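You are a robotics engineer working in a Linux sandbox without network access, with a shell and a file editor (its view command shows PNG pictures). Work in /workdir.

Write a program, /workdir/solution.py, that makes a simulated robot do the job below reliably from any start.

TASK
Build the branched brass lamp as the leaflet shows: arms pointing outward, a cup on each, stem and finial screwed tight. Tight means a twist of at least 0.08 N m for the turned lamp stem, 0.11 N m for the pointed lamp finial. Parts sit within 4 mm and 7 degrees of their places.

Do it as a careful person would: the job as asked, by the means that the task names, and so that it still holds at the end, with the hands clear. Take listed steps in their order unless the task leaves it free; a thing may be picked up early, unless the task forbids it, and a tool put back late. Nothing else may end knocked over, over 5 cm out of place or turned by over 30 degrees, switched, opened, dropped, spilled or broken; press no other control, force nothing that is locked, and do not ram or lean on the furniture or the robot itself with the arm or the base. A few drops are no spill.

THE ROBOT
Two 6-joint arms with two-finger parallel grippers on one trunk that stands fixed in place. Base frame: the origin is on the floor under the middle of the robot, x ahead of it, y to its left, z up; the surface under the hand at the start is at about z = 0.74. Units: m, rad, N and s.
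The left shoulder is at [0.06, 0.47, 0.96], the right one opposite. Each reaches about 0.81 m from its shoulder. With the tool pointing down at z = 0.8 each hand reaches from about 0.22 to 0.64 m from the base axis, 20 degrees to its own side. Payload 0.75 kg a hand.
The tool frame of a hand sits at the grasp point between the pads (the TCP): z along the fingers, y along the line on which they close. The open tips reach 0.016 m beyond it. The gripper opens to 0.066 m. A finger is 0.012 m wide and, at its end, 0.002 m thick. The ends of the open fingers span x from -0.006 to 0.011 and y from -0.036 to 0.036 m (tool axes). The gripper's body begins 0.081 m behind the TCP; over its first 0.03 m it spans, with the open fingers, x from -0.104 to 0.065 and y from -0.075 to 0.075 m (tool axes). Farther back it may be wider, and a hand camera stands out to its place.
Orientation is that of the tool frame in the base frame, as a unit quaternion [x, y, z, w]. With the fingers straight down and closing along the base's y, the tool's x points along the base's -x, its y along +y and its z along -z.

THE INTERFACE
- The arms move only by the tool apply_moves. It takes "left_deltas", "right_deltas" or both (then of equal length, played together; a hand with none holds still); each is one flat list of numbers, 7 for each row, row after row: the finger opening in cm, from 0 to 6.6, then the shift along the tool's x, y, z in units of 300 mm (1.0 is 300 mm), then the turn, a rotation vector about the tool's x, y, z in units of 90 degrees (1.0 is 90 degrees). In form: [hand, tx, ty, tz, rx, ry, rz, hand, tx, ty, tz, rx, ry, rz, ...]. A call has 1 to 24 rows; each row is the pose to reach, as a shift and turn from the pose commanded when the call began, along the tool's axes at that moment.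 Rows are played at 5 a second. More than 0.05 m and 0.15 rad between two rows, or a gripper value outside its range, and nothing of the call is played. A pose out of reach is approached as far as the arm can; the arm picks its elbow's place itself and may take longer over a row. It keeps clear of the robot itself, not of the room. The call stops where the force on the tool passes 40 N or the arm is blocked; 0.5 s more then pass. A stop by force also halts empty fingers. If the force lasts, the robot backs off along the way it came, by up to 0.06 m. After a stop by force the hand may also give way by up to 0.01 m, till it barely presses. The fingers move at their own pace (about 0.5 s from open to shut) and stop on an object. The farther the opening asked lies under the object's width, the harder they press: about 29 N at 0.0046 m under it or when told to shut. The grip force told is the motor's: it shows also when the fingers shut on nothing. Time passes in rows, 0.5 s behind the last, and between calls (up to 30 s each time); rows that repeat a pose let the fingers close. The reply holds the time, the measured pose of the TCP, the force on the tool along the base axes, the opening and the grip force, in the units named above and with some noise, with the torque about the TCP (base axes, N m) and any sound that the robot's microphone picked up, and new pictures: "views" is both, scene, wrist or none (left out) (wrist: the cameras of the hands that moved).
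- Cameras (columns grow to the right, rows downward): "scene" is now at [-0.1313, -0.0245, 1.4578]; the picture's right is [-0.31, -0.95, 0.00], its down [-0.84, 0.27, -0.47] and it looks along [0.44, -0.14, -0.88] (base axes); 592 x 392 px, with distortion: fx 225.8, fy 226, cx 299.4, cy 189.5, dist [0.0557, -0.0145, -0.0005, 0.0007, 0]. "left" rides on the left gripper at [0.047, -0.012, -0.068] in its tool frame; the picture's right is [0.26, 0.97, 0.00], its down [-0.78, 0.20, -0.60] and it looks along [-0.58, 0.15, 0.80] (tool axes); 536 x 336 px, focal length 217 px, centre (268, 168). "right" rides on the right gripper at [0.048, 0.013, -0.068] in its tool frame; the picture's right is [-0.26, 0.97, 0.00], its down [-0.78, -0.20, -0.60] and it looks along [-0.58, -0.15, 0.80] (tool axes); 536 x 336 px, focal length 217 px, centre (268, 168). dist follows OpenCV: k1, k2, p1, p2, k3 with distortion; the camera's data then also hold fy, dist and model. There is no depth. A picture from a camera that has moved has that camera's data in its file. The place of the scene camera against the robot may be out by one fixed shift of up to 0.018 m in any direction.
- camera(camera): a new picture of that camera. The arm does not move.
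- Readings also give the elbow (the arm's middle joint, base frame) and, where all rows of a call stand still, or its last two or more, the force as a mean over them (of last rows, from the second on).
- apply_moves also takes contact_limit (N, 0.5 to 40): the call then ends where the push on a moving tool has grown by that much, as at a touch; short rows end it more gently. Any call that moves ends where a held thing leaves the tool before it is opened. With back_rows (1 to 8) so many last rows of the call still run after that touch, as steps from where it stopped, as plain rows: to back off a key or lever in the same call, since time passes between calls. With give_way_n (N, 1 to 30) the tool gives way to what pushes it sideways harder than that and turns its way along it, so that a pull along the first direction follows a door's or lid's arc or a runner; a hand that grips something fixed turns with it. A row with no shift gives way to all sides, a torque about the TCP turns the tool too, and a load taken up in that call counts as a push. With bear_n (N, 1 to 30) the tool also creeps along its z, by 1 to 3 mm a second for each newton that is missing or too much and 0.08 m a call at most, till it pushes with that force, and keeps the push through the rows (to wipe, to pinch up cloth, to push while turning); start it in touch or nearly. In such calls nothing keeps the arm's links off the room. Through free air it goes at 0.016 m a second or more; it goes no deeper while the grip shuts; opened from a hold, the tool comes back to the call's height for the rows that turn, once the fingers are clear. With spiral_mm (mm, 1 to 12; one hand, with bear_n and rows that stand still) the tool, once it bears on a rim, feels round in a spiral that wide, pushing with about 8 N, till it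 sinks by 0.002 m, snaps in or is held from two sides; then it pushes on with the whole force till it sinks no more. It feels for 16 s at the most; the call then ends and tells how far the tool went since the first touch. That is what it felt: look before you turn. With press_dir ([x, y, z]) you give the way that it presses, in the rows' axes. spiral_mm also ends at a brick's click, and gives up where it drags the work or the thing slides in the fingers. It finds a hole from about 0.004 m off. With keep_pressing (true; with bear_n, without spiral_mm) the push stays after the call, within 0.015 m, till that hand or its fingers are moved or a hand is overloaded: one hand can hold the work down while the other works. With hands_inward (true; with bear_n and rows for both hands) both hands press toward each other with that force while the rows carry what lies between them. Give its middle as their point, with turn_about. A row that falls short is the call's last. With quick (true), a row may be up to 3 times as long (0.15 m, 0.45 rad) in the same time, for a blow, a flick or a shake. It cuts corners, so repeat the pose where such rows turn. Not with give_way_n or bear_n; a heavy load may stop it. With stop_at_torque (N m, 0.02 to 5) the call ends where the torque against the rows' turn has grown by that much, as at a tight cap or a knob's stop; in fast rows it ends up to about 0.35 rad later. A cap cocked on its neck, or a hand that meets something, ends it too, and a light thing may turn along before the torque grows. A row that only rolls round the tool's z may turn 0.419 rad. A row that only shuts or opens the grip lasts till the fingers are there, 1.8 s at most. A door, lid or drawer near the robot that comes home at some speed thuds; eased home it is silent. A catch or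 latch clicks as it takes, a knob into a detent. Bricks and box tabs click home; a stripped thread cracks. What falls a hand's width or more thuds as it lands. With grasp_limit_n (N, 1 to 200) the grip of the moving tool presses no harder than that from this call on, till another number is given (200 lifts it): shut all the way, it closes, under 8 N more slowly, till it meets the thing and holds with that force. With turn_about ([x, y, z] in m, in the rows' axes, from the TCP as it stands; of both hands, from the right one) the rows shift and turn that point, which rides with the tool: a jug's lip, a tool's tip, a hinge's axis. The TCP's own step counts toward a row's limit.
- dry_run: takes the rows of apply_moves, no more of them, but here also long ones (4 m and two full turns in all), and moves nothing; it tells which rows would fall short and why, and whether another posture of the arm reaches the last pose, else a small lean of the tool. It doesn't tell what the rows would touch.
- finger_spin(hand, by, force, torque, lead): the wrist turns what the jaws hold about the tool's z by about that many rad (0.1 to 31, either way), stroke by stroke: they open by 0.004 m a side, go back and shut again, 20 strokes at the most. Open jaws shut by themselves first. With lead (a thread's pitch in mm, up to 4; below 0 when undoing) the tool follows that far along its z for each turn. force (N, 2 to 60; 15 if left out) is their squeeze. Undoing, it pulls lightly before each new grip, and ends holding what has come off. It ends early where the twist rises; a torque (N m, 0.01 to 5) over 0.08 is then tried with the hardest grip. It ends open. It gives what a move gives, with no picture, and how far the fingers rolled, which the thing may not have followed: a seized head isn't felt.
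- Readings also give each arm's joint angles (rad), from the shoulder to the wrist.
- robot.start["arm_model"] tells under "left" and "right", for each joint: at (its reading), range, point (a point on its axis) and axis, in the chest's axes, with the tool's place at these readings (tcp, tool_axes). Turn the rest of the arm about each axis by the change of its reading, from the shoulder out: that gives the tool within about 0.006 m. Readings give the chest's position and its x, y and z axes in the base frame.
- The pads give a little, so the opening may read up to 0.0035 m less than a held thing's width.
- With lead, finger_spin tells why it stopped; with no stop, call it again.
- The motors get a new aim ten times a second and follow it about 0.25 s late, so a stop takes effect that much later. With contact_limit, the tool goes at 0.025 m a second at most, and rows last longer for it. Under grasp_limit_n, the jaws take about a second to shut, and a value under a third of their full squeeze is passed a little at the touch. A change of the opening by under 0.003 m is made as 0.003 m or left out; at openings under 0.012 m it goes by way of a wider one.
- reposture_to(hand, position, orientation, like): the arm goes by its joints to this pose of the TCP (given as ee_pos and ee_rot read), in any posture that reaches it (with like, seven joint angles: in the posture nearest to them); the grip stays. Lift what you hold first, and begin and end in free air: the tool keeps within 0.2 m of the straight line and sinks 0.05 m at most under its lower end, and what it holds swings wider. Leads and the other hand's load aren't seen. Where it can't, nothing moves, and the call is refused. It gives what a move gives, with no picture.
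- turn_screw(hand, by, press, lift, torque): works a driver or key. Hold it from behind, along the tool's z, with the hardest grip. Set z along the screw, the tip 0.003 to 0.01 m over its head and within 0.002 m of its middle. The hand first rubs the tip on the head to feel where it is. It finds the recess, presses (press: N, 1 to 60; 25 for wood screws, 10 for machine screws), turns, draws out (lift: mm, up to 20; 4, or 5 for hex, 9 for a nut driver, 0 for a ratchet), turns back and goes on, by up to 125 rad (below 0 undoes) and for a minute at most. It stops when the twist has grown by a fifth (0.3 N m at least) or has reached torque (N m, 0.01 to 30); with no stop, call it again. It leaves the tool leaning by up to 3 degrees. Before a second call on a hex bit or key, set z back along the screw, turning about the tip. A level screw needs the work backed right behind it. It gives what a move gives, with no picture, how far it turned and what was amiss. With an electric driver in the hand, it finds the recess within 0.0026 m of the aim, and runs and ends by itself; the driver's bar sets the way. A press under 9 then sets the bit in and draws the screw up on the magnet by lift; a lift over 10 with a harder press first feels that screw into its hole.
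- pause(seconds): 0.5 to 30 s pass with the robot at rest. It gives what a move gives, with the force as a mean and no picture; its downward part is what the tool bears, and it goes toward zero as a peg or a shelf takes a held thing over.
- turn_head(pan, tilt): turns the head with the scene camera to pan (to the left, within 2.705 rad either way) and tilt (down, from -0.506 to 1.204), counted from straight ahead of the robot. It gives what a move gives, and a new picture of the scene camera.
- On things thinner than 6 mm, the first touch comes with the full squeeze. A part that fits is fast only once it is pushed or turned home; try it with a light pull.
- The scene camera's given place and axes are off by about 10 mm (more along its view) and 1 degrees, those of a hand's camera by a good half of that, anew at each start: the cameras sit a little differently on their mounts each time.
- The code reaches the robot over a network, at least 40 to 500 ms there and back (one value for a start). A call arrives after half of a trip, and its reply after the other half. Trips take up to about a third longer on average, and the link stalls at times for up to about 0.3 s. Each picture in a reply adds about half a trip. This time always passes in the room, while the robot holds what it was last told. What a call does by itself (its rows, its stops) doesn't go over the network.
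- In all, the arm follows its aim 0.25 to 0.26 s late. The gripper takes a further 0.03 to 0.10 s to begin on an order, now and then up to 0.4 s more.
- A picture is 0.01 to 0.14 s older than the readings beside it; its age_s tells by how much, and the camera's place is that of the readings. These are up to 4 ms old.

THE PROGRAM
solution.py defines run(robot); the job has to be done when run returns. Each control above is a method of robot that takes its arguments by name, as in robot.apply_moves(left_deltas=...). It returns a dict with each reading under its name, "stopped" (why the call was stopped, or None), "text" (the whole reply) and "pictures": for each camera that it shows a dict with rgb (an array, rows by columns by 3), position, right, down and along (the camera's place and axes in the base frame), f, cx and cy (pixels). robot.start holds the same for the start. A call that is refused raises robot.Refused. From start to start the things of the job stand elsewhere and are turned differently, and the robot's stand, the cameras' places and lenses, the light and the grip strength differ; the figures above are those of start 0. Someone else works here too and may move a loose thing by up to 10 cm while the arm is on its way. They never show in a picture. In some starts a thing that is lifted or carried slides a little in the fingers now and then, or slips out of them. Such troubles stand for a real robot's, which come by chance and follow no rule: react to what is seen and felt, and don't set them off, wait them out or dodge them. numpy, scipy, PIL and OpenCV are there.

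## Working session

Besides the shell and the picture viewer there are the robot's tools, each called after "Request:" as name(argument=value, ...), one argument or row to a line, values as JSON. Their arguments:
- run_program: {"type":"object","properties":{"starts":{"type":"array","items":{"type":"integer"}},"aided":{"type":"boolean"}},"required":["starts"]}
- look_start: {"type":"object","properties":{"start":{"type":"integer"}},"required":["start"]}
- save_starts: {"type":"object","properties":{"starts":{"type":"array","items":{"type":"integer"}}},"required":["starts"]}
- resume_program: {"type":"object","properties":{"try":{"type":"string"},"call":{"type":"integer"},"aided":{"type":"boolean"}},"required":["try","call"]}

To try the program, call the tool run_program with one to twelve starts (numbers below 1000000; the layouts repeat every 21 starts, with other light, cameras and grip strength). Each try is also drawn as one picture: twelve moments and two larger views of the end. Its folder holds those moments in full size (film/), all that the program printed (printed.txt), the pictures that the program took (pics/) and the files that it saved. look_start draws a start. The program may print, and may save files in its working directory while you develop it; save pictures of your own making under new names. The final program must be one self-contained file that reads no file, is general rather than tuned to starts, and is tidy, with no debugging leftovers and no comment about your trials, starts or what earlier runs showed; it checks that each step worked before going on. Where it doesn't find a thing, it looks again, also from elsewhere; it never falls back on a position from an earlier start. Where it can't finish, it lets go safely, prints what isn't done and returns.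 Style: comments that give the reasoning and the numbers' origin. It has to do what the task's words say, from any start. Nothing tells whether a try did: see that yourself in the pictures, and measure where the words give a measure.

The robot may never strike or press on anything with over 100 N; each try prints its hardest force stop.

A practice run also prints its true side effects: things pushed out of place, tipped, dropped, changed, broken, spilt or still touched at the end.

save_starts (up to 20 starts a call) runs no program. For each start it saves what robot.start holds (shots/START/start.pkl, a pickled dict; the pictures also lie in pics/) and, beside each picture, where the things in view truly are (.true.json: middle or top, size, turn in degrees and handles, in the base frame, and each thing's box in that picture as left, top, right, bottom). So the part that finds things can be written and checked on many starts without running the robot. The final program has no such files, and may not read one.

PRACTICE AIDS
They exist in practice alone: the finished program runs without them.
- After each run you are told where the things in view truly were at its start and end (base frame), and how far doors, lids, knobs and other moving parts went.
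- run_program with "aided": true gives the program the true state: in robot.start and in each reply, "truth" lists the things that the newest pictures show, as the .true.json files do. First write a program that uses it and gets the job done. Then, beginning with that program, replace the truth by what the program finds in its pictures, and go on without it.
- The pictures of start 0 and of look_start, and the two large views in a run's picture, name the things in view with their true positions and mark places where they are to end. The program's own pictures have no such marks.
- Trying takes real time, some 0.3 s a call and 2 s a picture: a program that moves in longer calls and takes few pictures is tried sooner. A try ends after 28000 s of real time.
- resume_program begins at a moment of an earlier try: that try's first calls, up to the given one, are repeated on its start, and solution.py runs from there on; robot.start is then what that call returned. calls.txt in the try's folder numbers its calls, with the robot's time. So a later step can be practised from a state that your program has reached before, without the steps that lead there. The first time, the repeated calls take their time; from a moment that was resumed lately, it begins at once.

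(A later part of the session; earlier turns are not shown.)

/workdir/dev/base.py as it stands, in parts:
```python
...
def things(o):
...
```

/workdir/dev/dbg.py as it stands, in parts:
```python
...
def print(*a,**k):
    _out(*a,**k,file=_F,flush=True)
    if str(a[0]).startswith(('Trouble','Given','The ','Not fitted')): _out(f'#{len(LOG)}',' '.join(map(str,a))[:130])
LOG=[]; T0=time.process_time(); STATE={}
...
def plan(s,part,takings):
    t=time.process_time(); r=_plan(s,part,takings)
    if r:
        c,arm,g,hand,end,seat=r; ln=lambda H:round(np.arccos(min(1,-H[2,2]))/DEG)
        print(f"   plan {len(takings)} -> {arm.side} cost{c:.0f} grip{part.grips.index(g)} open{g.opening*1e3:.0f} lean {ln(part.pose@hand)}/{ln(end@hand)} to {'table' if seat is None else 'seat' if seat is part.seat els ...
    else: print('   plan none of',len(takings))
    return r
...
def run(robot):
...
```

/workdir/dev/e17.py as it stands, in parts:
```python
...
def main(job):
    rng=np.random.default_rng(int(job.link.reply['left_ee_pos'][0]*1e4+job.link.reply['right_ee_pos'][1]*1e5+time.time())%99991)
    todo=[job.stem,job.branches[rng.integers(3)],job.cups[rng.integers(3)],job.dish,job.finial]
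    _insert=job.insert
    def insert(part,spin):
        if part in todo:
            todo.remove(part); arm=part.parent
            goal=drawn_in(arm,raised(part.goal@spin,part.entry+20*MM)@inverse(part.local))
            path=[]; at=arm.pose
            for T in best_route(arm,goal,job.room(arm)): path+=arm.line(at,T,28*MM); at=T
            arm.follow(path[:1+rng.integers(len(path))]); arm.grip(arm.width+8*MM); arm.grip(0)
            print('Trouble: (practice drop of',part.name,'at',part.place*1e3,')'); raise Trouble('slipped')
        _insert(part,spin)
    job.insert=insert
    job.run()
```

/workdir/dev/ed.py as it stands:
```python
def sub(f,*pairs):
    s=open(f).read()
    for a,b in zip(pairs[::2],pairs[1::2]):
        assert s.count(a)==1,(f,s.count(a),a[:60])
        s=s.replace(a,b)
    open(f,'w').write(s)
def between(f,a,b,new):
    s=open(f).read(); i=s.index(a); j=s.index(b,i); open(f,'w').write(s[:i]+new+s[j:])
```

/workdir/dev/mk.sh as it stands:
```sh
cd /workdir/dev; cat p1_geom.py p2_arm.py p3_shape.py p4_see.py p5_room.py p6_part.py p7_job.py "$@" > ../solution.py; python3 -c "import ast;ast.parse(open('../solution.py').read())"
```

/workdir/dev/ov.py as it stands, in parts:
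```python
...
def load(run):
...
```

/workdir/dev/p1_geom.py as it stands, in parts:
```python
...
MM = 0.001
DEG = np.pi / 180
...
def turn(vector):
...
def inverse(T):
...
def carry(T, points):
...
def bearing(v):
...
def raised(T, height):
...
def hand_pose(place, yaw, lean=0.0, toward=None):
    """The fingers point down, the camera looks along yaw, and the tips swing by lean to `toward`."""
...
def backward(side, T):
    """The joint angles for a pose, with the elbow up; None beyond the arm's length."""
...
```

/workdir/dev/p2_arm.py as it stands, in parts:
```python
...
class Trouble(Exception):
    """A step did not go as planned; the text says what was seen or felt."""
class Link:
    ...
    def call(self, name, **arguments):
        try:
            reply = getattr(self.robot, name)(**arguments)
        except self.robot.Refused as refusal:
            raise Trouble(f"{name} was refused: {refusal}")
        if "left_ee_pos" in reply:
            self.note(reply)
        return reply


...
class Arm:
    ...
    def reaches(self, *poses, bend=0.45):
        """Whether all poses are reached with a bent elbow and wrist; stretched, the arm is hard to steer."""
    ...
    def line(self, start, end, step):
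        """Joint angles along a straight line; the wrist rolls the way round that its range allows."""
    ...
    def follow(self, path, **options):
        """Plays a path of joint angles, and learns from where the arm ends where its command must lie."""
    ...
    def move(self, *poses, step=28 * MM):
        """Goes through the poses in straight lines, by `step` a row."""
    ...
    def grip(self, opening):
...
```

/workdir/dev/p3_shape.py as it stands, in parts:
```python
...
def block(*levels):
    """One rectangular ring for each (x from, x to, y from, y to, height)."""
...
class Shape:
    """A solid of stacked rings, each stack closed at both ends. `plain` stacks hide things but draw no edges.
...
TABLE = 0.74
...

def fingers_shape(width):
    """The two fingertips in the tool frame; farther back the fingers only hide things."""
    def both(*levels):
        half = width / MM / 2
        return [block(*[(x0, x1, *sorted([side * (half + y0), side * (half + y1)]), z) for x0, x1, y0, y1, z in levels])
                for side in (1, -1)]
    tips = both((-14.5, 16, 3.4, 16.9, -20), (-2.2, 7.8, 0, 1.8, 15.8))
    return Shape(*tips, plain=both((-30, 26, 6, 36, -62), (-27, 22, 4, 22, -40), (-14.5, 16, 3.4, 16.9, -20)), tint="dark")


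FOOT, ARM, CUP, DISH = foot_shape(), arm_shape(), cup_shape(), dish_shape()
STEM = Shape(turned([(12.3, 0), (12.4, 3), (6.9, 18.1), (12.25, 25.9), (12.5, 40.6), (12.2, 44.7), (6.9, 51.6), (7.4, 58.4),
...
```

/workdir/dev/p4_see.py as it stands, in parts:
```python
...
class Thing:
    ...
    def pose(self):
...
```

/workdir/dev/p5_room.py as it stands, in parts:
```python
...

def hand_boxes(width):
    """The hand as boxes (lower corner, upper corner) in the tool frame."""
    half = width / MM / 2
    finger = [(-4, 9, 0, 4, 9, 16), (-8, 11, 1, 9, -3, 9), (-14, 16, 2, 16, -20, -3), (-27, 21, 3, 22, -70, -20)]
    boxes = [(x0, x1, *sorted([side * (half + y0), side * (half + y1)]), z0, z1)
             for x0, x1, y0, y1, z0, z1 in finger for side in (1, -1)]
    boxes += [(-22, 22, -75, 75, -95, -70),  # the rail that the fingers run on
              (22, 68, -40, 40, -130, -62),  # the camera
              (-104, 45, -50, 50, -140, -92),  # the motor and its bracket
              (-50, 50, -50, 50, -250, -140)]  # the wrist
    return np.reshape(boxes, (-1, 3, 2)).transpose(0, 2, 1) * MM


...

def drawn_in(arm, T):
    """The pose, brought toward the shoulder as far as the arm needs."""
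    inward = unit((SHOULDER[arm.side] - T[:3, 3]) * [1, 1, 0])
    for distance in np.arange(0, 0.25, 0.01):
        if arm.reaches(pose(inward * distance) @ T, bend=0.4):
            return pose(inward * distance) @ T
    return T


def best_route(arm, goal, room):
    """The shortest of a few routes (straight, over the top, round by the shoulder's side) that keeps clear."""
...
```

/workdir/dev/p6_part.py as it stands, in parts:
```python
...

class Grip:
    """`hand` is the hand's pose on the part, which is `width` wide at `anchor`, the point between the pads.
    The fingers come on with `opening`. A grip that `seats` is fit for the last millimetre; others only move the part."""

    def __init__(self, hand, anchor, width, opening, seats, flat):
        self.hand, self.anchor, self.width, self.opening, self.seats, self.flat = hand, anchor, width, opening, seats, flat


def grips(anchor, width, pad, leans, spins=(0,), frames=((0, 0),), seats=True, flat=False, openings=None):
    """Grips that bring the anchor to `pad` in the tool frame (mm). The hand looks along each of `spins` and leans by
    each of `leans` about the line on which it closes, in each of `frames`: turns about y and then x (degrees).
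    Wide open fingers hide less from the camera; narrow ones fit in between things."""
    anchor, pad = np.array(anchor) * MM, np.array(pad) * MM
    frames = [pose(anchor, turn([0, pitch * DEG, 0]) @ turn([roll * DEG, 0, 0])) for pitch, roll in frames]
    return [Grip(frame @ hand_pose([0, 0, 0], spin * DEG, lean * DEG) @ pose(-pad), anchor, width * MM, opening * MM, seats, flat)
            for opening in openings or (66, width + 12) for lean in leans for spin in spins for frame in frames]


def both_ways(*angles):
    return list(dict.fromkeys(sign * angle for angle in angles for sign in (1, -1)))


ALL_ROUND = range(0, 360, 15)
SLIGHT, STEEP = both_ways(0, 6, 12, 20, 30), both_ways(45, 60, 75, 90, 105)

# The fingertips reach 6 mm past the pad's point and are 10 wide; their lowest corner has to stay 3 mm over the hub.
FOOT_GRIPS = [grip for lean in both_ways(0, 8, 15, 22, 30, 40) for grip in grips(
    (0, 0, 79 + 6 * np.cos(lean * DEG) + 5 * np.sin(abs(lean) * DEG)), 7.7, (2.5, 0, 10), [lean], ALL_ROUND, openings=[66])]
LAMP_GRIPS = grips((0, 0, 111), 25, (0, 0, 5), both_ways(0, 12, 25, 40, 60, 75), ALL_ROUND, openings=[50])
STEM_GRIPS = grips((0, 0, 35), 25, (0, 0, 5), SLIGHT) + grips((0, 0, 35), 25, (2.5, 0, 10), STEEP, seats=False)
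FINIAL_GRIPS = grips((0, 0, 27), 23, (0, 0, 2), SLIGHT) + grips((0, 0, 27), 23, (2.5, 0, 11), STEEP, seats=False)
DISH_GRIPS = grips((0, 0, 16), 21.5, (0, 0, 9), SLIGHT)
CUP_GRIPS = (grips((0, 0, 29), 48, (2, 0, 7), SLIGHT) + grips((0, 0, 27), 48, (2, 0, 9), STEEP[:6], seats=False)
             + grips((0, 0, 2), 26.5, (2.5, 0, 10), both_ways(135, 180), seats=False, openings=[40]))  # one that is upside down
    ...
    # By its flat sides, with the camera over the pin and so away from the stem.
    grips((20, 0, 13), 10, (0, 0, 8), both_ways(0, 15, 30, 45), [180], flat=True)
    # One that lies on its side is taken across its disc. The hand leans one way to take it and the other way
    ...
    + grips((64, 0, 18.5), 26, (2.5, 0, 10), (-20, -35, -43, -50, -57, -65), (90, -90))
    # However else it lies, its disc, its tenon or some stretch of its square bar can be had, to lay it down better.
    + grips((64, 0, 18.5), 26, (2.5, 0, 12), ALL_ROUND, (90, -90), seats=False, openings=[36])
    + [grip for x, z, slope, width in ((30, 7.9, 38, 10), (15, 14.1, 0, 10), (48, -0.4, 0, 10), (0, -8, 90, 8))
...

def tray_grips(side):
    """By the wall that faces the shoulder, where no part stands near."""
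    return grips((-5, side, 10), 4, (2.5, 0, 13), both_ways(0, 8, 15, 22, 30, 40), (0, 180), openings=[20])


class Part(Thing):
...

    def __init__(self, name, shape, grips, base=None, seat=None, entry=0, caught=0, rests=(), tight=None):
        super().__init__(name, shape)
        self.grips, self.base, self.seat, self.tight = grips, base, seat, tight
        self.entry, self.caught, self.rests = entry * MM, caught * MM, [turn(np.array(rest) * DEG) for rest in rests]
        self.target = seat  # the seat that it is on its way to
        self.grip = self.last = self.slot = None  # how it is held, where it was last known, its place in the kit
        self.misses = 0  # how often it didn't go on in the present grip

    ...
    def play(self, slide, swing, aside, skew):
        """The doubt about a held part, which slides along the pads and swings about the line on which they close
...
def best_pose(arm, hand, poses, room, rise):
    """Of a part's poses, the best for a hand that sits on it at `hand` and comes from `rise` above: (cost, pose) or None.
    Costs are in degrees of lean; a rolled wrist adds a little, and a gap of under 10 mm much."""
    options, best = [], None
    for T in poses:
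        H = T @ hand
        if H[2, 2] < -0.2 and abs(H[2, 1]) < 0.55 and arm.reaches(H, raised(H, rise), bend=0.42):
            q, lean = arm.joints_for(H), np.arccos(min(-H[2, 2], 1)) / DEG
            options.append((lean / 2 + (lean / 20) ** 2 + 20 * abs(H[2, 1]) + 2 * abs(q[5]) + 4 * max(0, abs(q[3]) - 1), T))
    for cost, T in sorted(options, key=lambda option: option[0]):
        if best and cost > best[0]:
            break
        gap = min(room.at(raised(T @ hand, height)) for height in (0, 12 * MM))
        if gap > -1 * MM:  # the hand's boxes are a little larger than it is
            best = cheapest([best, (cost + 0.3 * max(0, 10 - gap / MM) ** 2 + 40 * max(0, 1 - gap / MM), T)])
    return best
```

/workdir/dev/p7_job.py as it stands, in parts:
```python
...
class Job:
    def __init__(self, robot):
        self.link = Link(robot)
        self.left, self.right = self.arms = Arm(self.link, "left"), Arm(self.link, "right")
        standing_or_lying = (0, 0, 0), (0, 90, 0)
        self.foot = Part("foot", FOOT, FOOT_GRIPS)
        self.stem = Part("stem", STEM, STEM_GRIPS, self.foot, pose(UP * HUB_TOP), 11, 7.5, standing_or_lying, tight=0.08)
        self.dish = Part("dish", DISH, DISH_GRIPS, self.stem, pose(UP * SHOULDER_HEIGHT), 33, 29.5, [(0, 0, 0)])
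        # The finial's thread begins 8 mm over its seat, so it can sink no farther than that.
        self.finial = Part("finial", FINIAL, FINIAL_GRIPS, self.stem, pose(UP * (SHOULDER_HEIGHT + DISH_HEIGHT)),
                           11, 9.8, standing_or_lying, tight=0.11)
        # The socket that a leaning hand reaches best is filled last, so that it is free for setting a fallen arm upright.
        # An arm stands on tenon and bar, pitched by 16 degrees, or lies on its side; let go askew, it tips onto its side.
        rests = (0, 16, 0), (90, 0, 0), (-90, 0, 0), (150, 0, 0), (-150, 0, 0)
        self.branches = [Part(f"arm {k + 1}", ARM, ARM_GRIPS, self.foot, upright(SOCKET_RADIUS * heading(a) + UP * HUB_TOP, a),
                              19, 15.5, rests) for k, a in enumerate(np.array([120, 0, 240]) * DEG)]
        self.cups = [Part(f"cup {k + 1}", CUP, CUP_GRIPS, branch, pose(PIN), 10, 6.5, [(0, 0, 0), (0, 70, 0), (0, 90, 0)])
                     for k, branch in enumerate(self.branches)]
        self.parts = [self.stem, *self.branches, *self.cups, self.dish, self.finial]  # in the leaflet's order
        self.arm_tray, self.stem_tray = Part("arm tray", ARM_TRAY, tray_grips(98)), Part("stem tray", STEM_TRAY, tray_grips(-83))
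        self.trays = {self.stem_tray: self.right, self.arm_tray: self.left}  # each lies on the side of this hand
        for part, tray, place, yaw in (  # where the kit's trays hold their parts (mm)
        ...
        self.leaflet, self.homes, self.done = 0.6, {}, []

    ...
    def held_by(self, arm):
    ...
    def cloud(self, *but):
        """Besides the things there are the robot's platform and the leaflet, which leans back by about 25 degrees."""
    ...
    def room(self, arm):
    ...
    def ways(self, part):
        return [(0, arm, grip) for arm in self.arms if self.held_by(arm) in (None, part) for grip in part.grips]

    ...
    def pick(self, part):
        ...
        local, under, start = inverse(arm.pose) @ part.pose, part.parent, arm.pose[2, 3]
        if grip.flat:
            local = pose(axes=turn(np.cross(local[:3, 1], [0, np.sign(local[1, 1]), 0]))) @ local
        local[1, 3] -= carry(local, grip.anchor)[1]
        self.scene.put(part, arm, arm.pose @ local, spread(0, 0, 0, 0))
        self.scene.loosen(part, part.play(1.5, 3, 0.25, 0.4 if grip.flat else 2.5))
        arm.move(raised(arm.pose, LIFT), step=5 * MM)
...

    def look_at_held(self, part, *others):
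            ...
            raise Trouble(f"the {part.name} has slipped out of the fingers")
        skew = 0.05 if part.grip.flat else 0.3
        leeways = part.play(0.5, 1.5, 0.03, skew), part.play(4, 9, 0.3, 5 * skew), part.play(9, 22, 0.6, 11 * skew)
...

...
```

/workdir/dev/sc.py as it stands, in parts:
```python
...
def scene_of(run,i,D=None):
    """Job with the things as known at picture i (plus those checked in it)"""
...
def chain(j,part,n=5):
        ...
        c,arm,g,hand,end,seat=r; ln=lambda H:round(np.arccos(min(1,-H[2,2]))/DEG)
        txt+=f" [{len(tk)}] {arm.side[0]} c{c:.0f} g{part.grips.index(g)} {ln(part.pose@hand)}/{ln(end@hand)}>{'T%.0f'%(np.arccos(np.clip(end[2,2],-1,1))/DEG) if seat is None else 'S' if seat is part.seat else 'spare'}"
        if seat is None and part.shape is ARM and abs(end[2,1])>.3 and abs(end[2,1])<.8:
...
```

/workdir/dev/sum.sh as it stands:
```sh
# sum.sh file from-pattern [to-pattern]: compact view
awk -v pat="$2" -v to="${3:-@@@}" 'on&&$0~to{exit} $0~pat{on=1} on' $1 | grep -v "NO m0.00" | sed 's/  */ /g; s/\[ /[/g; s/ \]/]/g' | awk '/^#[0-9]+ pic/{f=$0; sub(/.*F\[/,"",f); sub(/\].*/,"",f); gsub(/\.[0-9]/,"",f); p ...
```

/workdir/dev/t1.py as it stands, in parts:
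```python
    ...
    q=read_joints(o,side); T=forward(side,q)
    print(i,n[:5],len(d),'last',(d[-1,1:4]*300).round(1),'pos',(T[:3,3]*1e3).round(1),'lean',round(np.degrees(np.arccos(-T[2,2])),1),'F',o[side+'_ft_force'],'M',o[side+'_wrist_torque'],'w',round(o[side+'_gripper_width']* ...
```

```bash
cd /workdir/dev; python3 - <<'EOF'
from ed import *
between('p3_shape.py','def fingers_shape(width):','FOOT, ARM, CUP, DISH =','''def finger_pair(width, *levels):
    """A stack for each finger in the tool frame; the levels' y counts outward from the pad."""
    return [block(*[(x0, x1, *sorted([side * (width / MM / 2 + y0), side * (width / MM / 2 + y1)]), z) for x0, x1, y0, y1, z in levels])
            for side in (1, -1)]


FINGER_TIP, FINGER_WAIST = (-2.2, 7.8, 0, 1.8, 15.8), (-14.5, 16, 3.4, 16.9, -20)


def fingers_shape(width):
    """The fingertips' edges show well; farther back the fingers only hide things."""
    roots = finger_pair(width, (-30, 26, 6, 36, -62), (-27, 22, 4, 22, -40), FINGER_WAIST)
    return Shape(*finger_pair(width, FINGER_WAIST, FINGER_TIP), plain=roots, tint="dark")


''')
between('p5_room.py','def hand_boxes(width):','def drawn_in','''def box(x0, x1, y0, y1, z0, z1):
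    return block((x0, x1, y0, y1, z0), (x0, x1, y0, y1, z1))


def hand_boxes(width):
    """The hand as tapering boxes in the tool frame, each given by the rectangles at its two ends."""
    return np.array([*finger_pair(width, FINGER_WAIST, FINGER_TIP),
                     *finger_pair(width, (-27, 21, 3, 22, -70), (-21, 19, 3, 20, -20)),
                     box(-22, 22, -75, 75, -95, -70),  # the rail that the fingers run on
                     box(22, 68, -40, 40, -130, -62),  # the camera
                     box(-104, 45, -50, 50, -140, -92),  # the motor and its bracket
                     box(-50, 50, -50, 50, -250, -140)]) * MM  # the wrist


class Room:
    """Distances from a hand, and what it holds, to the table and to a cloud of points."""
    FAR = 30 * MM

    def __init__(self, cloud, width, held=None):
        self.cloud = cloud
        self.bodies = [(np.eye(4), hand_boxes(width))]
        if held is not None:
            self.bodies.append((held.local, box(*np.c_[held.shape.low, held.shape.high].ravel())[None]))

    def at(self, T):
        gap = self.FAR
        for local, boxes in self.bodies:
            U, corners = T @ local, boxes.reshape(-1, 3)
            lowest = carry(U, corners)[:, 2].min()
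            if lowest < TABLE - 3 * MM:
                return lowest - TABLE
            points = carry(inverse(U), self.cloud[self.cloud[:, 2] > lowest - self.FAR])
            points = points[((points > corners.min(0) - self.FAR) & (points < corners.max(0) + self.FAR)).all(1)]
            gap = min(gap, lowest - TABLE)
            for (low, high), (next_low, next_high) in zip(boxes[:, 0, ::2], boxes[:, 1, ::2]):
                near = points[(points[:, 2] > low[2] - gap) & (points[:, 2] < next_low[2] + gap)]
                along = np.clip((near[:, 2:] - low[2]) / (next_low[2] - low[2]), 0, 1)
                outside = np.maximum(low + along * (next_low - low) * [1, 1, 0] - near, near - next_high + (1 - along) * (next_high - high) * [1, 1, 0])
                apart = np.linalg.norm(np.maximum(outside, 0), axis=1) + np.minimum(outside.max(1), 0)
                gap = apart.min(initial=gap)
        return gap


''')
sub('p6_part.py','''        if gap > -1 * MM:  # the hand's boxes are a little larger than it is
''','''        if gap > 0:
''','''40 * max(0, 1 - gap / MM)''','''25 * max(0, 3 - gap / MM)''')
EOF
python3 sc.py "36:11,76,arm 2" "36:8,83,arm 2"; cat t4.py | head -30
```

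```text
36:11,76,arm 2 False  NONE of 0 0.5s
36:8,83,arm 2 True  [49] l c532 g439 22/0>T150 [27] l c93 g45 45/47>T16 [55] l c15 g0 16/0>S 9.4s
from ov import *
D=load('29:4')
def layout(s):
    L=[]
    for f in glob.glob(f'/workdir/shots/{s}/pics/*.true.json'):
        x=json.load(open(f)); L+=x if isinstance(x,list) else x['things']
    def g(k):
        x=[x for x in L if k in x['name']]
        return x and upright([*(x[0].get('centre') or x[0].get('middle'))[:2],TABLE],(x[0].get('yaw',x[0].get('turned'))+90)*DEG)
    return g('foot'),g('arm tray'),g('stem tray')
z=spread(0,0,0,0); ln=lambda H:round(np.arccos(min(1,-H[2,2]))/DEG)
for s in map(int,sys.argv[1:]):
    F,A,S=layout(s)
    if not len(A): continue
    if not len(S): S=upright([A[0,3],A[1,3]-.46,TABLE],0)
    j=Job(FakeRobot(D['start'])); put=j.scene.put; put(j.foot,None,F,z); put(j.arm_tray,None,A,z); put(j.stem_tray,None,S,z); j.homes={j.arm_tray:A,j.stem_tray:S}
    j.leaflet=.02+max(carry(h,e.shape.cloud)[:,0].max() for e,h in j.homes.items())
    for p in j.parts: put(p,p.slot[0],p.slot[0].pose@p.slot[1],z)
    txt=[str(s)]; t=time.time()
    def slide(thing,goal):
        b=cheapest(j.endings(thing,j.takings(thing,thing.pose,j.ways(thing)),goal,12*MM))
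        txt.append(f"{thing.name[:5]}:"+(f"{b[1].side[0]}{b[0]:.0f}/{ln(thing.pose@b[3])}" if b else 'NONE')); put(thing,None,goal,z); return True
    j.slide=slide; j.fetch_tray(); j.place_foot()
    for p in j.parts:
        r=j.plan(p,j.takings(p,p.pose,j.ways(p)))
        txt.append(f"{p.name[0]}{p.name[-1]}:"+(f"{r[1].side[0]}{r[0]:.0f}/{ln(p.pose@r[3])}{'n'*(r[2].opening<OPEN)}{'T'*(r[5] is None)}" if r else 'NONE')); put(p,p.base,p.goal,z); j.done.append(p)
    j.return_tray(j.arm_tray); print(*txt,f'{time.time()-t:.0f}s')
```

```bash
cd /workdir/dev; python3 - <<'EOF'
from sc import *
j=scene_of('36:11',76); part=j.branches[1]; T=part.pose; cloud=j.cloud(part); own=carry(T,ARM.cloud)
R=[]
for k,g in enumerate(part.grips):
    H=T@g.hand
    if H[2,2]<-.2 and abs(H[2,1])<.55 and g.opening<.06:
        q=backward('left',H)
        R.append((round(Room(np.r_[cloud,own],g.opening).at(H)*1e3,1),k,(g.anchor*1e3).round(),round(np.arccos(-H[2,2])/DEG),j.left.reaches(H,raised(H,.043),bend=.42),q,np.array([Room(c,g.opening).at(raised(H,h))*1e3 for c in (cloud,own,own[:1]*0) for h in (0,.012)]).round(1)))
for r in sorted(R,key=lambda r:-r[0])[:12]: print(*r)
EOF
```

```text
-0.7 231 [15.  0. 14.] 20 False [0.49 0.5  2.05 0.42 0.3  1.07] [-0.7  4.4 -0.6  6.5 -0.6 11.4]
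-0.7 233 [15.  0. 14.] 20 False [ 0.5   0.5   2.05  0.41  0.29 -2.05] [-0.7  4.5 -0.6  6.4 -0.6 11.4]
-1.0 235 [15.  0. 14.] 21 True [ 0.64  0.5   2.05 -0.64  0.33  2.23] [-1.   3.4 -1.   6.1 -1.  11. ]
-1.4 325 [48.  0. -0.] 21 True [ 0.74  0.52  1.98 -0.59  0.4  -0.87] [-0.1  0.7 -1.4  3.1  6.6 18.6]
-1.4 331 [48.  0. -0.] 21 True [ 0.73  0.51  1.99 -0.59  0.4   2.26] [-0.1  0.7 -1.4  2.9  6.5 18.5]
-1.5 36 [64.  0. 18.] 44 False [ 0.65  0.53  2.34  3.06  0.5  -2.99] [-1.5  1.1 -0.6  4.8 -0.6 11.4]
-1.5 49 [64.  0. 18.] 34 False [0.64 0.48 2.27 2.87 0.21 0.33] [-1.5  3.6  1.5  5.7  1.5 13.5]
-1.5 51 [64.  0. 18.] 20 False [0.63 0.48 2.09 0.3  0.25 2.89] [-1.5  4.1  2.2  5.8  2.2 14.2]
-1.5 74 [64.  0. 18.] 20 False [ 0.63  0.48  2.07  0.29  0.27 -0.24] [-1.5  4.1  2.   6.3  2.  14. ]
-1.5 76 [64.  0. 18.] 34 False [ 0.64  0.47  2.26  2.84  0.19 -2.78] [-1.5  3.6  1.2  5.7  1.2 13.2]
-1.5 78 [64.  0. 18.] 49 False [ 0.66  0.56  2.39  3.1   0.66 -3.02] [-1.5  2.7  0.8  5.   0.8 12.8]
-1.6 53 [64.  0. 18.] 6 False [0.63 0.56 1.86 0.13 0.66 3.05] [-1.6  3.9  2.9  6.3  3.2 15.2]
```

```bash
cd /workdir/dev; python3 - <<'EOF'
from ed import *
between('p6_part.py','class Grip:','def both_ways','''class Grip:
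    """`hand` is the hand's pose on the part, which is `width` wide at `anchor`, the point between the pads.
    The fingers come on with `opening`. A grip that `seats` is fit for the last millimetre; others only move the part.
    If the part has flat sides there, `flat` is their normal."""

    def __init__(self, hand, anchor, width, opening, seats, flat):
        self.hand, self.anchor, self.width, self.opening, self.seats, self.flat = hand, anchor, width, opening, seats, flat


def grips(anchor, width, pad, leans, spins=(0,), seats=True, flat=None, openings=None):
    """Grips that bring the anchor to `pad` in the tool frame (mm). The hand looks along each of `spins` and leans by
    each of `leans` about the line on which it closes (degrees). Wide open fingers hide less from the camera;
    narrow ones fit in between things."""
    anchor, pad = np.array(anchor) * MM, np.array(pad) * MM
    return [Grip(hand_pose(anchor, spin * DEG, lean * DEG) @ pose(-pad), anchor, width * MM, opening * MM, seats, flat)
            for opening in openings or (66, width + 12) for lean in leans for spin in spins]


def pinches(T, x, z, slope, width, square=False):
    """Level grips from above across a slim stretch of a part that lies at T. The stretch is at (x, 0, z) in the part
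    and runs `slope` degrees down from its x. Where there is no room beside it, the very fingertips do."""
    anchor, axes = np.array([x, 0, z]) * MM, turn([0, slope * DEG, 0])
    along, found = T[:3, :3] @ axes[:, 0], []
    for spin in (0, np.pi) if abs(along[2]) < 0.8 else ():
        for lean in both_ways(0, 15, 30, 45):
            for depth in (11, 15):
                hand = inverse(T) @ hand_pose(carry(T, anchor), bearing(along) + spin, lean * DEG) @ pose(np.array([-2.5, 0, -depth]) * MM)
                flat = axes[:, abs(hand[:3, 1] @ axes).argmax()] if square else None
                found.append(Grip(hand, anchor, width * MM, (width + 11) * MM, False, flat))
    return found


''')
sub('p6_part.py','[180], flat=True)','[180], flat=np.array([0, 1, 0]))')
between('p6_part.py','''
    # However else it lies''','''def tray_grips''',''')
# Where the parts are slim, for pinches.
STEM_WAISTS, FINIAL_WAISTS, CUP_WAISTS = [(0, 35, 90, 25), (0, 53, 90, 14)], [(0, 27, 90, 23)], [(0, 8, 90, 19.5)]
ARM_WAISTS = [(30, 7.9, 38, 10, True), (15, 14.1, 0, 10, True), (48, -0.4, 0, 10, True), (0, -8, 90, 8, True), (64, 18.5, 90, 26)]


''')
sub('p6_part.py','''    def __init__(self, name, shape, grips, base=None, seat=None, entry=0, caught=0, rests=(), tight=None):
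        super().__init__(name, shape)
        self.grips, self.base, self.seat, self.tight = grips, base, seat, tight
''','''    def __init__(self, name, shape, grips, waists=(), base=None, seat=None, entry=0, caught=0, rests=(), tight=None):
        super().__init__(name, shape)
        self.grips, self.waists, self.base, self.seat, self.tight = grips, waists, base, seat, tight
''')
sub('p7_job.py','STEM_GRIPS, self.foot,','STEM_GRIPS, STEM_WAISTS, self.foot,','DISH_GRIPS, self.stem','DISH_GRIPS, [], self.stem','FINIAL_GRIPS, self.stem','FINIAL_GRIPS, FINIAL_WAISTS, self.stem',
'ARM_GRIPS, self.foot','ARM_GRIPS, ARM_WAISTS, self.foot','CUP_GRIPS, branch','CUP_GRIPS, CUP_WAISTS, branch',
'''        return [(0, arm, grip) for arm in self.arms if self.held_by(arm) in (None, part) for grip in part.grips]''',
'''        options = part.grips + [grip for waist in part.waists for grip in pinches(part.pose, *waist)]
        return [(0, arm, grip) for arm in self.arms if self.held_by(arm) in (None, part) for grip in options]''',
'''        if grip.flat:
            local = pose(axes=turn(np.cross(local[:3, 1], [0, np.sign(local[1, 1]), 0]))) @ local
''','''        if grip.flat is not None:
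            closing = local[1, :3] * np.sign(local[1, :3] @ grip.flat)
            local = local @ pose(grip.anchor, turn(np.cross(grip.flat, closing))) @ pose(-grip.anchor)
''','''part.play(1.5, 3, 0.25, 0.4 if grip.flat else 2.5))''','''part.play(1.5, 3, 0.25, 2.5 if grip.flat is None else 0.4) * (1 if grip.seats else 4))''',
'''skew = 0.05 if part.grip.flat else 0.3''','''skew = 0.3 if part.grip.flat is None else 0.05''')
sub('dbg.py','grip{part.grips.index(g)}','grip{part.grips.index(g) if g in part.grips else (g.anchor*1e3).round()}')
sub('sc.py','g{part.grips.index(g)}','g{part.grips.index(g) if g in part.grips else (g.anchor*1e3).round()}')
sub('t3.py','g{part.grips.index(g)}','g{part.grips.index(g) if g in part.grips else (g.anchor*1e3).round()}')
EOF
sed -n '/^ARM_GRIPS/,/^def tray/p' p6_part.py; python3 sc.py "36:11,76,arm 2" "36:8,83,arm 2"; python3 t4.py 0 3 5 8 12
```

```text
ARM_GRIPS = (
    # By its flat sides, with the camera over the pin and so away from the stem.
    grips((20, 0, 13), 10, (0, 0, 8), both_ways(0, 15, 30, 45), [180], flat=np.array([0, 1, 0]))
    # One that lies on its side is taken across its disc. The hand leans one way to take it and the other way
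    # to seat it, which sets it upright; at the seat the camera is then on top, and sees the socket.
    + grips((64, 0, 18.5), 26, (2.5, 0, 10), (-20, -35, -43, -50, -57, -65), (90, -90)))
# Where the parts are slim, for pinches.
STEM_WAISTS, FINIAL_WAISTS, CUP_WAISTS = [(0, 35, 90, 25), (0, 53, 90, 14)], [(0, 27, 90, 23)], [(0, 8, 90, 19.5)]
ARM_WAISTS = [(30, 7.9, 38, 10, True), (15, 14.1, 0, 10, True), (48, -0.4, 0, 10, True), (0, -8, 90, 8, True), (64, 18.5, 90, 26)]


def tray_grips(side):
36:11,76,arm 2 True  [3] l c214 g[64.  0. 18.] 15/34>T90 [69] l c77 g30 47/43>S 2.2s
36:8,83,arm 2 True  [70] l c530 g[48.  0. -0.] 0/22>T150 [65] l c97 g[64.  0. 18.] 0/0>T90 [77] l c86 g30 47/43>S 7.0s
0 foot:r8/0 sm:r0/0 a1:l10/0 a2:l6/0 a3:l9/0 c1:l1/0 c2:l0/0 c3:l0/0 dh:r14/0n fl:r0/0 6s
3 arm t:l9/0 foot:r25/22 sm:r6/6 a1:l10/0 a2:l6/0 a3:l9/0 c1:l1/0 c2:l0/0 c3:l0/0 dh:r14/0n fl:r0/0 arm t:l9/0 6s
5 arm t:l10/0 foot:r2/0 sm:r0/0 a1:l10/0 a2:l5/0 a3:l9/0 c1:l0/0 c2:l0/0 c3:l2/0 dh:r13/0n fl:r0/0 arm t:l10/0 7s
8 arm t:l9/0 foot:r17/15 sm:r0/0 a1:l10/0 a2:l6/0 a3:l9/0 c1:l1/0 c2:l0/0 c3:l0/0 dh:r14/0n fl:r0/0 arm t:l9/0 6s
12 foot:r17/15 sm:r6/6 a1:l10/0 a2:l6/0 a3:l9/0 c1:l1/0 c2:l0/0 c3:l0/0 dh:r14/0n fl:r0/0 6s
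```

```bash
cd /workdir/dev; cat > e18.py <<'EOF'

# practice only: lets parts fall on the way to their seats, again and again
DROPS={'stem':1,'arm':3,'cup':2,'dish':1,'finial':1}
def main(job):
    rng=np.random.default_rng(int(job.link.reply['left_ee_pos'][0]*1e4+job.link.reply['right_ee_pos'][1]*1e5+time.time())%99991)
    todo={p:DROPS[p.name.rstrip(' 123')] for p in job.parts}; fails={}
    _insert=job.insert
    def insert(part,spin):
        arm=part.parent
        if todo[part] and part.grips.index(part.grip)<(14 if part.shape is ARM else 99):
            todo[part]-=1
            goal=drawn_in(arm,raised(part.goal@spin,part.entry+20*MM)@inverse(part.local))
            path=[]; at=arm.pose
            for T in best_route(arm,goal,job.room(arm)): path+=arm.line(at,T,28*MM); at=T
            arm.follow(path[:1+rng.integers(len(path))])
            T=arm.pose@pose(axes=turn(rng.normal(size=3)*[14*DEG,14*DEG,0]))
            if arm.reaches(T) and job.room(arm).at(T)>5*MM: arm.move(T)
            arm.grip(arm.width+8*MM); arm.grip(0)
            print('DROP',part.name,'at',part.place*1e3); raise Trouble('slipped')
        _insert(part,spin)
    job.insert=insert
    _search=job.search
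    def search(part):
        fails[part]=fails.get(part,0)+1
        if fails[part]>DROPS[part.name.rstrip(' 123')]+4: raise SystemError('too many searches')
        _search(part)
    job.search=search
    _persist=job.persist
    job.persist=lambda step,*a,rounds=40: _persist(step,*a,rounds=rounds)
    job.run()
EOF
python3 - <<'EOF'
from ed import *
sub('dbg.py',"""    if str(a[0]).startswith(('Trouble','Given','The ','Not fitted')): _out""","""    if str(a[0]).startswith(('Trouble','Given','The ','Not fitted')) and str(a[-1])!='slipped': _out""")
EOF
cat > ev.sh <<'EOF'
# ev.sh rundir [from] [to]: events
awk -v pat="${2:-.}" -v to="${3:-@@@}" 'on&&$0~to{exit} $0~pat{on=1} on' $1/dbg.txt | sed 's/  */ /g; s/\[ /[/g; s/ \]/]/g; s/ cpu.*//' | awk '/^DROP/{printf "\n%s",$0; next} /^Trouble: slipped/{next} /^Trouble/{printf " !%s",substr($0,10,48); next} /^== .* (search|slide|screw|review)/{printf " %s%s",$3,$2; next} /^ plan/{ if($2=="none") printf " NONE"; else if($2!=1||$0~/to table/) {s=$0; sub(/.*-> /,"",s); sub(/open[0-9]* lean /,"",s); sub(/to seat.*/,"S",s); sub(/to table [^]]*\] /,"T ",s); sub(/to spare.*/,"spare",s); if($2!=1) printf " {%s}",s}; next} /apply_moves/{if($0!~/torque|twist/) printf " (%s)",substr($0,1,60)} END{print ""}'
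EOF
sh mk.sh dbg.py e18.py
```

```text
(no output)
```

Request:
run_program(
  starts=[12,13,14,15],
  aided=true,
)

```text
start 12: the program ran to its end; ended at 1880 s after 780 calls; force stops 0; side effects: none; picture: runs/037_start12/film.png
truly, at the start (base frame, m): brass lamp foot middle [0.507, -0.033, 0.783], turned -82.0 degrees; curved lamp arm middle [0.562, 0.286, 0.773], turned 8.0 degrees; small lamp cup middle [0.463, 0.279, 0.76], turned -82.0 degrees; curved lamp arm middle [0.57, 0.232, 0.773], turned 8.0 degrees; small lamp cup middle [0.471, 0.218, 0.76], turned -82.0 degrees; curved lamp arm middle [0.577, 0.177, 0.773], turned 8.0 degrees; small lamp cup middle [0.48, 0.157, 0.76], turned -82.0 degrees; five-spout lamp dish middle [0.493, -0.22, 0.756], turned -91.0 degrees; turned lamp stem middle [0.594, -0.182, 0.795], turned -91.0 degrees; pointed lamp finial middle [0.593, -0.262, 0.772], turned -91.0 degrees; lamp arm tray middle [0.531, 0.226, 0.753], turned -82.0 degrees; lamp stem tray middle [0.535, -0.221, 0.748], turned -91.0 degrees
truly, at the end (base frame, m): brass lamp foot middle [0.282, 0.01, 0.783], turned -82.0 degrees; small lamp cup middle [0.462, 0.279, 0.76], turned -82.0 degrees; curved lamp arm middle [0.569, 0.232, 0.773], turned 8.0 degrees; small lamp cup middle [0.471, 0.218, 0.76], turned -82.0 degrees; curved lamp arm middle [0.577, 0.177, 0.773], turned 8.0 degrees; small lamp cup middle [0.48, 0.157, 0.76], turned -82.0 degrees; five-spout lamp dish middle [0.492, -0.221, 0.756], turned -91.0 degrees; turned lamp stem middle [0.282, 0.01, 0.866], turned 167.0 degrees; pointed lamp finial middle [0.591, -0.262, 0.772], turned -91.0 degrees; lamp stem tray middle [0.534, -0.221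, 0.748], turned -91.0 degrees; lamp arm tray middle [0.53, 0.226, 0.753], turned -82.0 degrees
#354 Trouble: the arm 1 can't be found
#438 Trouble: the arm 1 can't be found
#522 Trouble: the arm 1 can't be found
#606 Trouble: the arm 1 can't be found
#696 Trouble: the arm 1 can't be found
#780 Trouble: the arm 1 can't be found
]>DROPS[part.name.rstrip(' 123')]+4: raise SystemError('too many searches')
                                                      ^^^^^^^^^^^^^^^^^^^^^^^^^^^^^^^^^^^^^^
SystemError: too many searches

start 13: the program ran to its end; ended at 2574 s after 1056 calls; force stops 0; side effects: none; picture: runs/037_start13/film.png
truly, at the start (base frame, m): brass lamp foot middle [0.531, -0.155, 0.783], turned -82.0 degrees; curved lamp arm middle [0.581, 0.1, 0.773], turned -7.0 degrees; small lamp cup middle [0.484, 0.119, 0.76], turned -97.0 degrees; curved lamp arm middle [0.574, 0.046, 0.773], turned -7.0 degrees; small lamp cup middle [0.476, 0.058, 0.76], turned -97.0 degrees; curved lamp arm middle [0.567, -0.009, 0.773], turned -7.0 degrees; small lamp cup middle [0.468, -0.003, 0.76], turned -97.0 degrees; five-spout lamp dish middle [0.493, -0.407, 0.756], turned -90.0 degrees; turned lamp stem middle [0.593, -0.367, 0.795], turned -90.0 degrees; pointed lamp finial middle [0.593, -0.447, 0.772], turned -90.0 degrees; lamp arm tray middle [0.535, 0.051, 0.753], turned -97.0 degrees; lamp stem tray middle [0.535, -0.407, 0.748], turned -90.0 degrees; branched lamp leaflet middle [0.797, -0.191, 0.873], turned -95.0 degrees
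truly, at the end (base frame, m): brass lamp foot middle [0.285, 0.007, 0.783], turned -81.0 degrees; curved lamp arm middle [0.264, -0.047, 0.821], turned -111.0 degrees; small lamp cup middle [0.399, 0.278, 0.764], turned -148.0 degrees; curved lamp arm middle [0.248, 0.052, 0.821], turned 129.0 degrees; small lamp cup middle [0.408, 0.172, 0.763], turned -167.0 degrees; curved lamp arm middle [0.277, 0.236, 0.749], turned 58.0 degrees; small lamp cup middle [0.435, 0.126, 0.76], turned -87.0 degrees; five-spout lamp dish middle [0.492, -0.407, 0.756], turned -90.0 degrees; turned lamp stem middle [0.285, 0.007, 0.866], turned -173.0 degrees; pointed lamp finial middle [0.592, -0.447, 0.772], turned -90.0 degrees; lamp stem tray middle [0.534, -0.407, 0.748], turned -90.0 degrees; lamp arm tray middle [0.492, 0.19, 0.753], turned -88.0 degrees
#376 Trouble: the arm 2 wasn't where it was expected
#1055 Given up, because the work doesn't get on.
#1056 Not fitted: arm 3, cup 1, cup 2, cup 3, dish, finial

start 14: the program ran to its end; ended at 2074 s after 881 calls; force stops 0; side effects: none; picture: runs/037_start14/film.png
truly, at the start (base frame, m): brass lamp foot middle [0.525, -0.008, 0.783], turned -85.0 degrees; curved lamp arm middle [0.568, 0.275, 0.773], turned 3.0 degrees; small lamp cup middle [0.468, 0.276, 0.76], turned -87.0 degrees; curved lamp arm middle [0.571, 0.22, 0.773], turned 3.0 degrees; small lamp cup middle [0.472, 0.215, 0.76], turned -87.0 degrees; curved lamp arm middle [0.574, 0.165, 0.773], turned 3.0 degrees; small lamp cup middle [0.475, 0.153, 0.76], turned -87.0 degrees; five-spout lamp dish middle [0.499, -0.238, 0.756], turned -96.0 degrees; turned lamp stem middle [0.602, -0.209, 0.795], turned -96.0 degrees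; pointed lamp finial middle [0.594, -0.288, 0.772], turned -96.0 degrees; lamp arm tray middle [0.532, 0.218, 0.753], turned -87.0 degrees; lamp stem tray middle [0.541, -0.243, 0.748], turned -96.0 degrees
truly, at the end (base frame, m): brass lamp foot middle [0.292, 0.008, 0.783], turned -84.0 degrees; curved lamp arm middle [0.198, -0.043, 0.749], turned -28.0 degrees; small lamp cup middle [0.468, 0.276, 0.76], turned -87.0 degrees; curved lamp arm middle [0.571, 0.22, 0.773], turned 3.0 degrees; small lamp cup middle [0.47, 0.212, 0.76], turned -81.0 degrees; curved lamp arm middle [0.574, 0.166, 0.773], turned 3.0 degrees; small lamp cup middle [0.475, 0.153, 0.76], turned -87.0 degrees; five-spout lamp dish middle [0.499, -0.241, 0.756], turned -94.0 degrees; turned lamp stem middle [0.292, 0.008, 0.866], turned 146.0 degrees; pointed lamp finial middle [0.594, -0.288, 0.772], turned -96.0 degrees; lamp stem tray middle [0.54, -0.243, 0.748], turned -96.0 degrees; lamp arm tray middle [0.532, 0.218, 0.753], turned -87.0 degrees
#385 Trouble: the arm 1 can't be found
#480 Trouble: the arm 1 can't be found
#575 Trouble: the arm 1 can't be found
#677 Trouble: the arm 1 can't be found
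#779 Trouble: the arm 1 can't be found
#881 Trouble: the arm 1 can't be found
]>DROPS[part.name.rstrip(' 123')]+4: raise SystemError('too many searches')
                                                      ^^^^^^^^^^^^^^^^^^^^^^^^^^^^^^^^^^^^^^
SystemError: too many searches

start 15: the program ran to its end; ended at 1356 s after 584 calls; force stops 0; side effects: none; picture: runs/037_start15/film.png
truly, at the start (base frame, m): brass lamp foot middle [0.5, -0.031, 0.783], turned -70.0 degrees; curved lamp arm middle [0.574, 0.275, 0.773], turned 0.0 degrees; small lamp cup middle [0.475, 0.282, 0.76], turned -90.0 degrees; curved lamp arm middle [0.574, 0.22, 0.773], turned 0.0 degrees; small lamp cup middle [0.475, 0.22, 0.76], turned -90.0 degrees; curved lamp arm middle [0.574, 0.165, 0.773], turned 0.0 degrees; small lamp cup middle [0.475, 0.158, 0.76], turned -90.0 degrees; five-spout lamp dish middle [0.499, -0.251, 0.756], turned -84.0 degrees; turned lamp stem middle [0.595, -0.201, 0.795], turned -84.0 degrees; pointed lamp finial middle [0.603, -0.281, 0.772], turned -84.0 degrees; lamp arm tray middle [0.535, 0.22, 0.753], turned -90.0 degrees
truly, at the end (base frame, m): brass lamp foot middle [0.291, 0.013, 0.783], turned -84.0 degrees; curved lamp arm middle [0.267, -0.04, 0.821], turned -114.0 degrees; small lamp cup middle [0.475, 0.281, 0.76], turned -90.0 degrees; curved lamp arm middle [0.256, 0.06, 0.821], turned 126.0 degrees; small lamp cup middle [0.475, 0.22, 0.76], turned -90.0 degrees; curved lamp arm middle [0.347, 0.021, 0.781], turned -18.0 degrees; small lamp cup middle [0.476, 0.161, 0.76], turned -87.0 degrees; five-spout lamp dish middle [0.499, -0.251, 0.756], turned -84.0 degrees; turned lamp stem middle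 [0.291, 0.013, 0.866], turned 0.0 degrees; pointed lamp finial middle [0.603, -0.281, 0.772], turned -84.0 degrees; lamp arm tray middle [0.535, 0.22, 0.753], turned -90.0 degrees; lamp stem tray middle [0.541, -0.247, 0.748], turned -84.0 degrees
#473 Trouble: the left arm was stopped: stopped in row 3 (left hand): the held thing left the tool; the commanded pose is now the measu
#499 Trouble: the right arm was stopped: stopped in row 6 (right hand): the held thing left the tool; the commanded pose is now the mea
#554 Trouble: no hand can take the arm 3 as it lies
#564 Trouble: no hand can take the arm 3 as it lies
#574 Trouble: no hand can take the arm 3 as it lies
#584 Trouble: no hand can take the arm 3 as it lies
]>DROPS[part.name.rstrip(' 123')]+4: raise SystemError('too many searches')
                                                      ^^^^^^^^^^^^^^^^^^^^^^^^^^^^^^^^^^^^^^
SystemError: too many searches
```

```bash
cd /workdir; for s in 12 13 14 15; do echo "--- $s"; sh dev/ev.sh runs/037_start$s | cut -c1-700; done
```

```text
--- 12
 slide#25 {right cost7 grip1 7/6 S} ( #54 apply_moves heard: thud)
DROP stem at [360.1 -21.9 856.1] search#58 {right cost246 grip[0. 0. 35.] 8/1 T tilt90} {right cost75 grip[0. 0. 35.] 45/52 T tilt0} {right cost1 grip0 0/0 S} screw#137 {left cost11 grip0 1/0 S}
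DROP arm 1 at [538.5 276.3 950.9] search#202 {left cost166 grip30 34/43 spare} {right cost5 grip0 0/0 S} ( #266 apply_moves heard: thud, thud)
DROP arm 1 at [281.2 18.7 960.4] search#270 !the arm 1 can't be found search#354 !the arm 1 can't be found search#438 !the arm 1 can't be found search#522 !the arm 1 can't be found search#606 !the arm 1 can't be found search#696 !the arm 1 can't be found
--- 13
 slide#28 slide#45 slide#64 {right cost1 grip0 1/0 S} ( #94 apply_moves heard: thud)
DROP stem at [493.3 -240.4 850.5] search#98 {right cost243 grip[0. 0. 35.] 2/4 T tilt90} {right cost68 grip[0. 0. 35.] 45/45 T tilt0} {right cost1 grip0 0/0 S} screw#181 {left cost10 grip0 0/0 S} ( #241 apply_moves heard: thud)
DROP arm 1 at [373.3 60.4 954.5] search#245 {left cost108 grip29 49/35 S} {left cost6 grip0 0/0 S}
DROP arm 2 at [378.8 206.3 854.8] search#312 {left cost588 grip[15. 0. 14.] 30/35 T tilt150} !the arm 2 wasn't where it was expected search#376 {left cost74 grip28 48/35 S} {left cost9 grip0 0/0 S} ( #465 apply_moves heard: thud)
DROP arm 3 at [370.5 53.8 856.6] search#469 {left cost137 grip[48. 0. -0.] 15/35 T tilt90} {left cost515 grip[64. 0. 18.] 0/7 T tilt90} {left cost514 grip[64. 0. 18.] 0/7 T tilt90} {left cost514 grip[64. 0. 18.] 0/7 T tilt90} {left cost514 grip[64. 0. 18.] 0/7 T tilt90} {left cost514 grip[64. 0. 18.] 0/7 T tilt90} {left cost513 grip[64. 0. 18.] 0/7 T tilt90} {left cost514 grip[64. 0. 18.] 0/7 T tilt90} {left cost513 grip[64. 0. 18.] 0/7 T tilt90} {left cost513 grip[64. 0. 18.] 0/7 T tilt90} {left cost513 grip[64. 0. 18.] 0/7 T tilt90} {left cost513 grip[64. 0. 18.] 0/6 T tilt90} {left cost513 grip[64. 0. 18.] 0/7 T tilt90} {left cost513 grip[64. 0. 18.] 0/7 T tilt90} {left cost513 grip[64. 0
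--- 14
 slide#25 {right cost7 grip1 6/6 S} ( #55 apply_moves heard: thud)
DROP stem at [519.2 -138.6 856.5] search#59 {right cost250 grip[0. 0. 35.] 2/14 T tilt90} {right cost238 grip[0. 0. 35.] 0/4 T tilt90} {right cost67 grip20 30/60 T tilt0} {left cost6 grip2 2/6 S} screw#149 {left cost11 grip0 1/0 S}
DROP arm 1 at [474.9 200.9 957.5] search#214 {left cost49 grip26 25/20 spare} {right cost5 grip0 0/0 S}
DROP arm 1 at [277.1 -13.3 858.1] search#284 !the arm 1 can't be found search#385 !the arm 1 can't be found search#480 !the arm 1 can't be found search#575 !the arm 1 can't be found search#677 !the arm 1 can't be found search#779 !the arm 1 can't be found
--- 15
 slide#25 {right cost7 grip1 6/6 S} ( #60 apply_moves heard: thud)
DROP stem at [356.9 -33. 847.9] search#64 {left cost74 grip20 30/60 T tilt0} {left cost8 grip0 10/0 S} screw#134 {left cost11 grip0 1/0 S}
DROP arm 1 at [536. 272.2 848.1] search#199 {left cost11 grip0 1/0 S} ( #220 apply_moves heard: thud)
DROP arm 1 at [402. 77.9 975.1] search#224 {left cost108 grip[0. 0. -8.] 15/9 T tilt90} {left cost79 grip29 53/35 S} {left cost6 grip0 1/0 S}
DROP arm 2 at [283.6 56.1 860.1] search#300 {left cost102 grip[64. 0. 18.] 0/15 T tilt90} {left cost73 grip33 34/50 S} {left cost10 grip0 1/0 S} ( #449 apply_moves heard: thud)
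DROP arm 3 at [458.4 117.4 859.9] search#453 {left cost513 grip[0. 0. -8.] 0/2 T tilt90} ( #473 apply_moves stopped in row 3 (left hand): the held thi) !the left arm was stopped: stopped in row 3 (left search#476 {right cost131 grip[0. 0. -8.] 45/17 T tilt90} ( #499 apply_moves stopped in row 6 (right hand): the held th) !the right arm was stopped: stopped in row 6 (rig search#502 {left cost123 grip[64. 0. 18.] 15/48 T tilt16} {left cost17 grip0 14/0 S}
DROP arm 3 at [306. 17.9 880.2] search#544 NONE !no hand can take the arm 3 as it lies search#554 NONE !no hand can take the arm 3 as it lies search#564 NONE !no hand can take the arm 3 as it lies search#574 NONE !no hand can take the arm 3 as it lies
```

```bash
cd /workdir/dev; cat > slips.py <<'EOF'
from ov import *
import re,os
for f in sorted(glob.glob('/workdir/runs/0[2-9]*/dbg.txt')):
    if int(f.split('/')[3][:3])<int(sys.argv[1]): continue
    L=open(f).read().split('\n'); hits=[(k,l) for k,l in enumerate(L) if 'held thi' in l and 'apply_moves' in l]
    if not hits: continue
    D=pickle.load(open(f.replace('.txt','.pkl'),'rb'))
    for k,l in hits:
        n=int(l.split()[0][1:]); o=D['log'][n-1][2]; side='left' if 'left hand' in l else 'right'
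        st=[x for x in L[:k] if x.startswith('==')]; pk=[x for x in st if ' pick ' in x or ' slide ' in x][-1].split()
        g=max(i for i in range(n) if D['log'][i][2][side+'_grasp_force']<5 and i<n-1); og=D['log'][g][2]
        print(f.split('/')[3],f'#{n}',' '.join(pk[3:-1]),'in',st[-1].split()[2],'at',np.array(o[side+'_ee_pos']),'from',np.array(og[side+'_ee_pos']),f"after {o['time']-og['time']:.0f}s",l.split('row')[1][:3],len(D['log'][n-1][1][side+'_deltas'])//7)
    del D
EOF
python3 slips.py 20
```

```text
026_start1 #150 arm 1 in insert at [0.49 0.2  0.9 ] from [0.49 0.19 0.79] after 7s  4  24
028_start2 #241 arm 3 in pick at [0.56 0.2  0.82] from [0.56 0.2  0.79] after 4s  6  6
029_start4 #398 dish in insert at [ 0.34 -0.21  0.97] from [ 0.44 -0.41  0.77] after 9s  15 24
029_start4 #416 dish in find at [ 0.4  -0.24  0.79] from [ 0.4  -0.23  0.79] after 1s  1  1
033_start3 #631 finial in screw at [0.3  0.   0.95] from [0.29 0.01 0.94] after 42s  2  2
033_start3 #884 foot in slide at [0.28 0.15 0.98] from [0.31 0.02 0.94] after 12s  6  14
033_start4 #315 cup 3 in insert at [0.41 0.11 0.91] from [0.41 0.11 0.78] after 8s  4  10
035_start4 #239 arm 3 in insert at [0.33 0.09 0.89] from [0.5  0.12 0.79] after 10s  11 11
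037_start15 #473 arm 3 in deliver at [0.44 0.11 0.83] from [0.46 0.1  0.78] after 7s  3  12
037_start15 #499 arm 3 in pick at [0.45 0.09 0.78] from [0.45 0.09 0.76] after 4s  6  6
```

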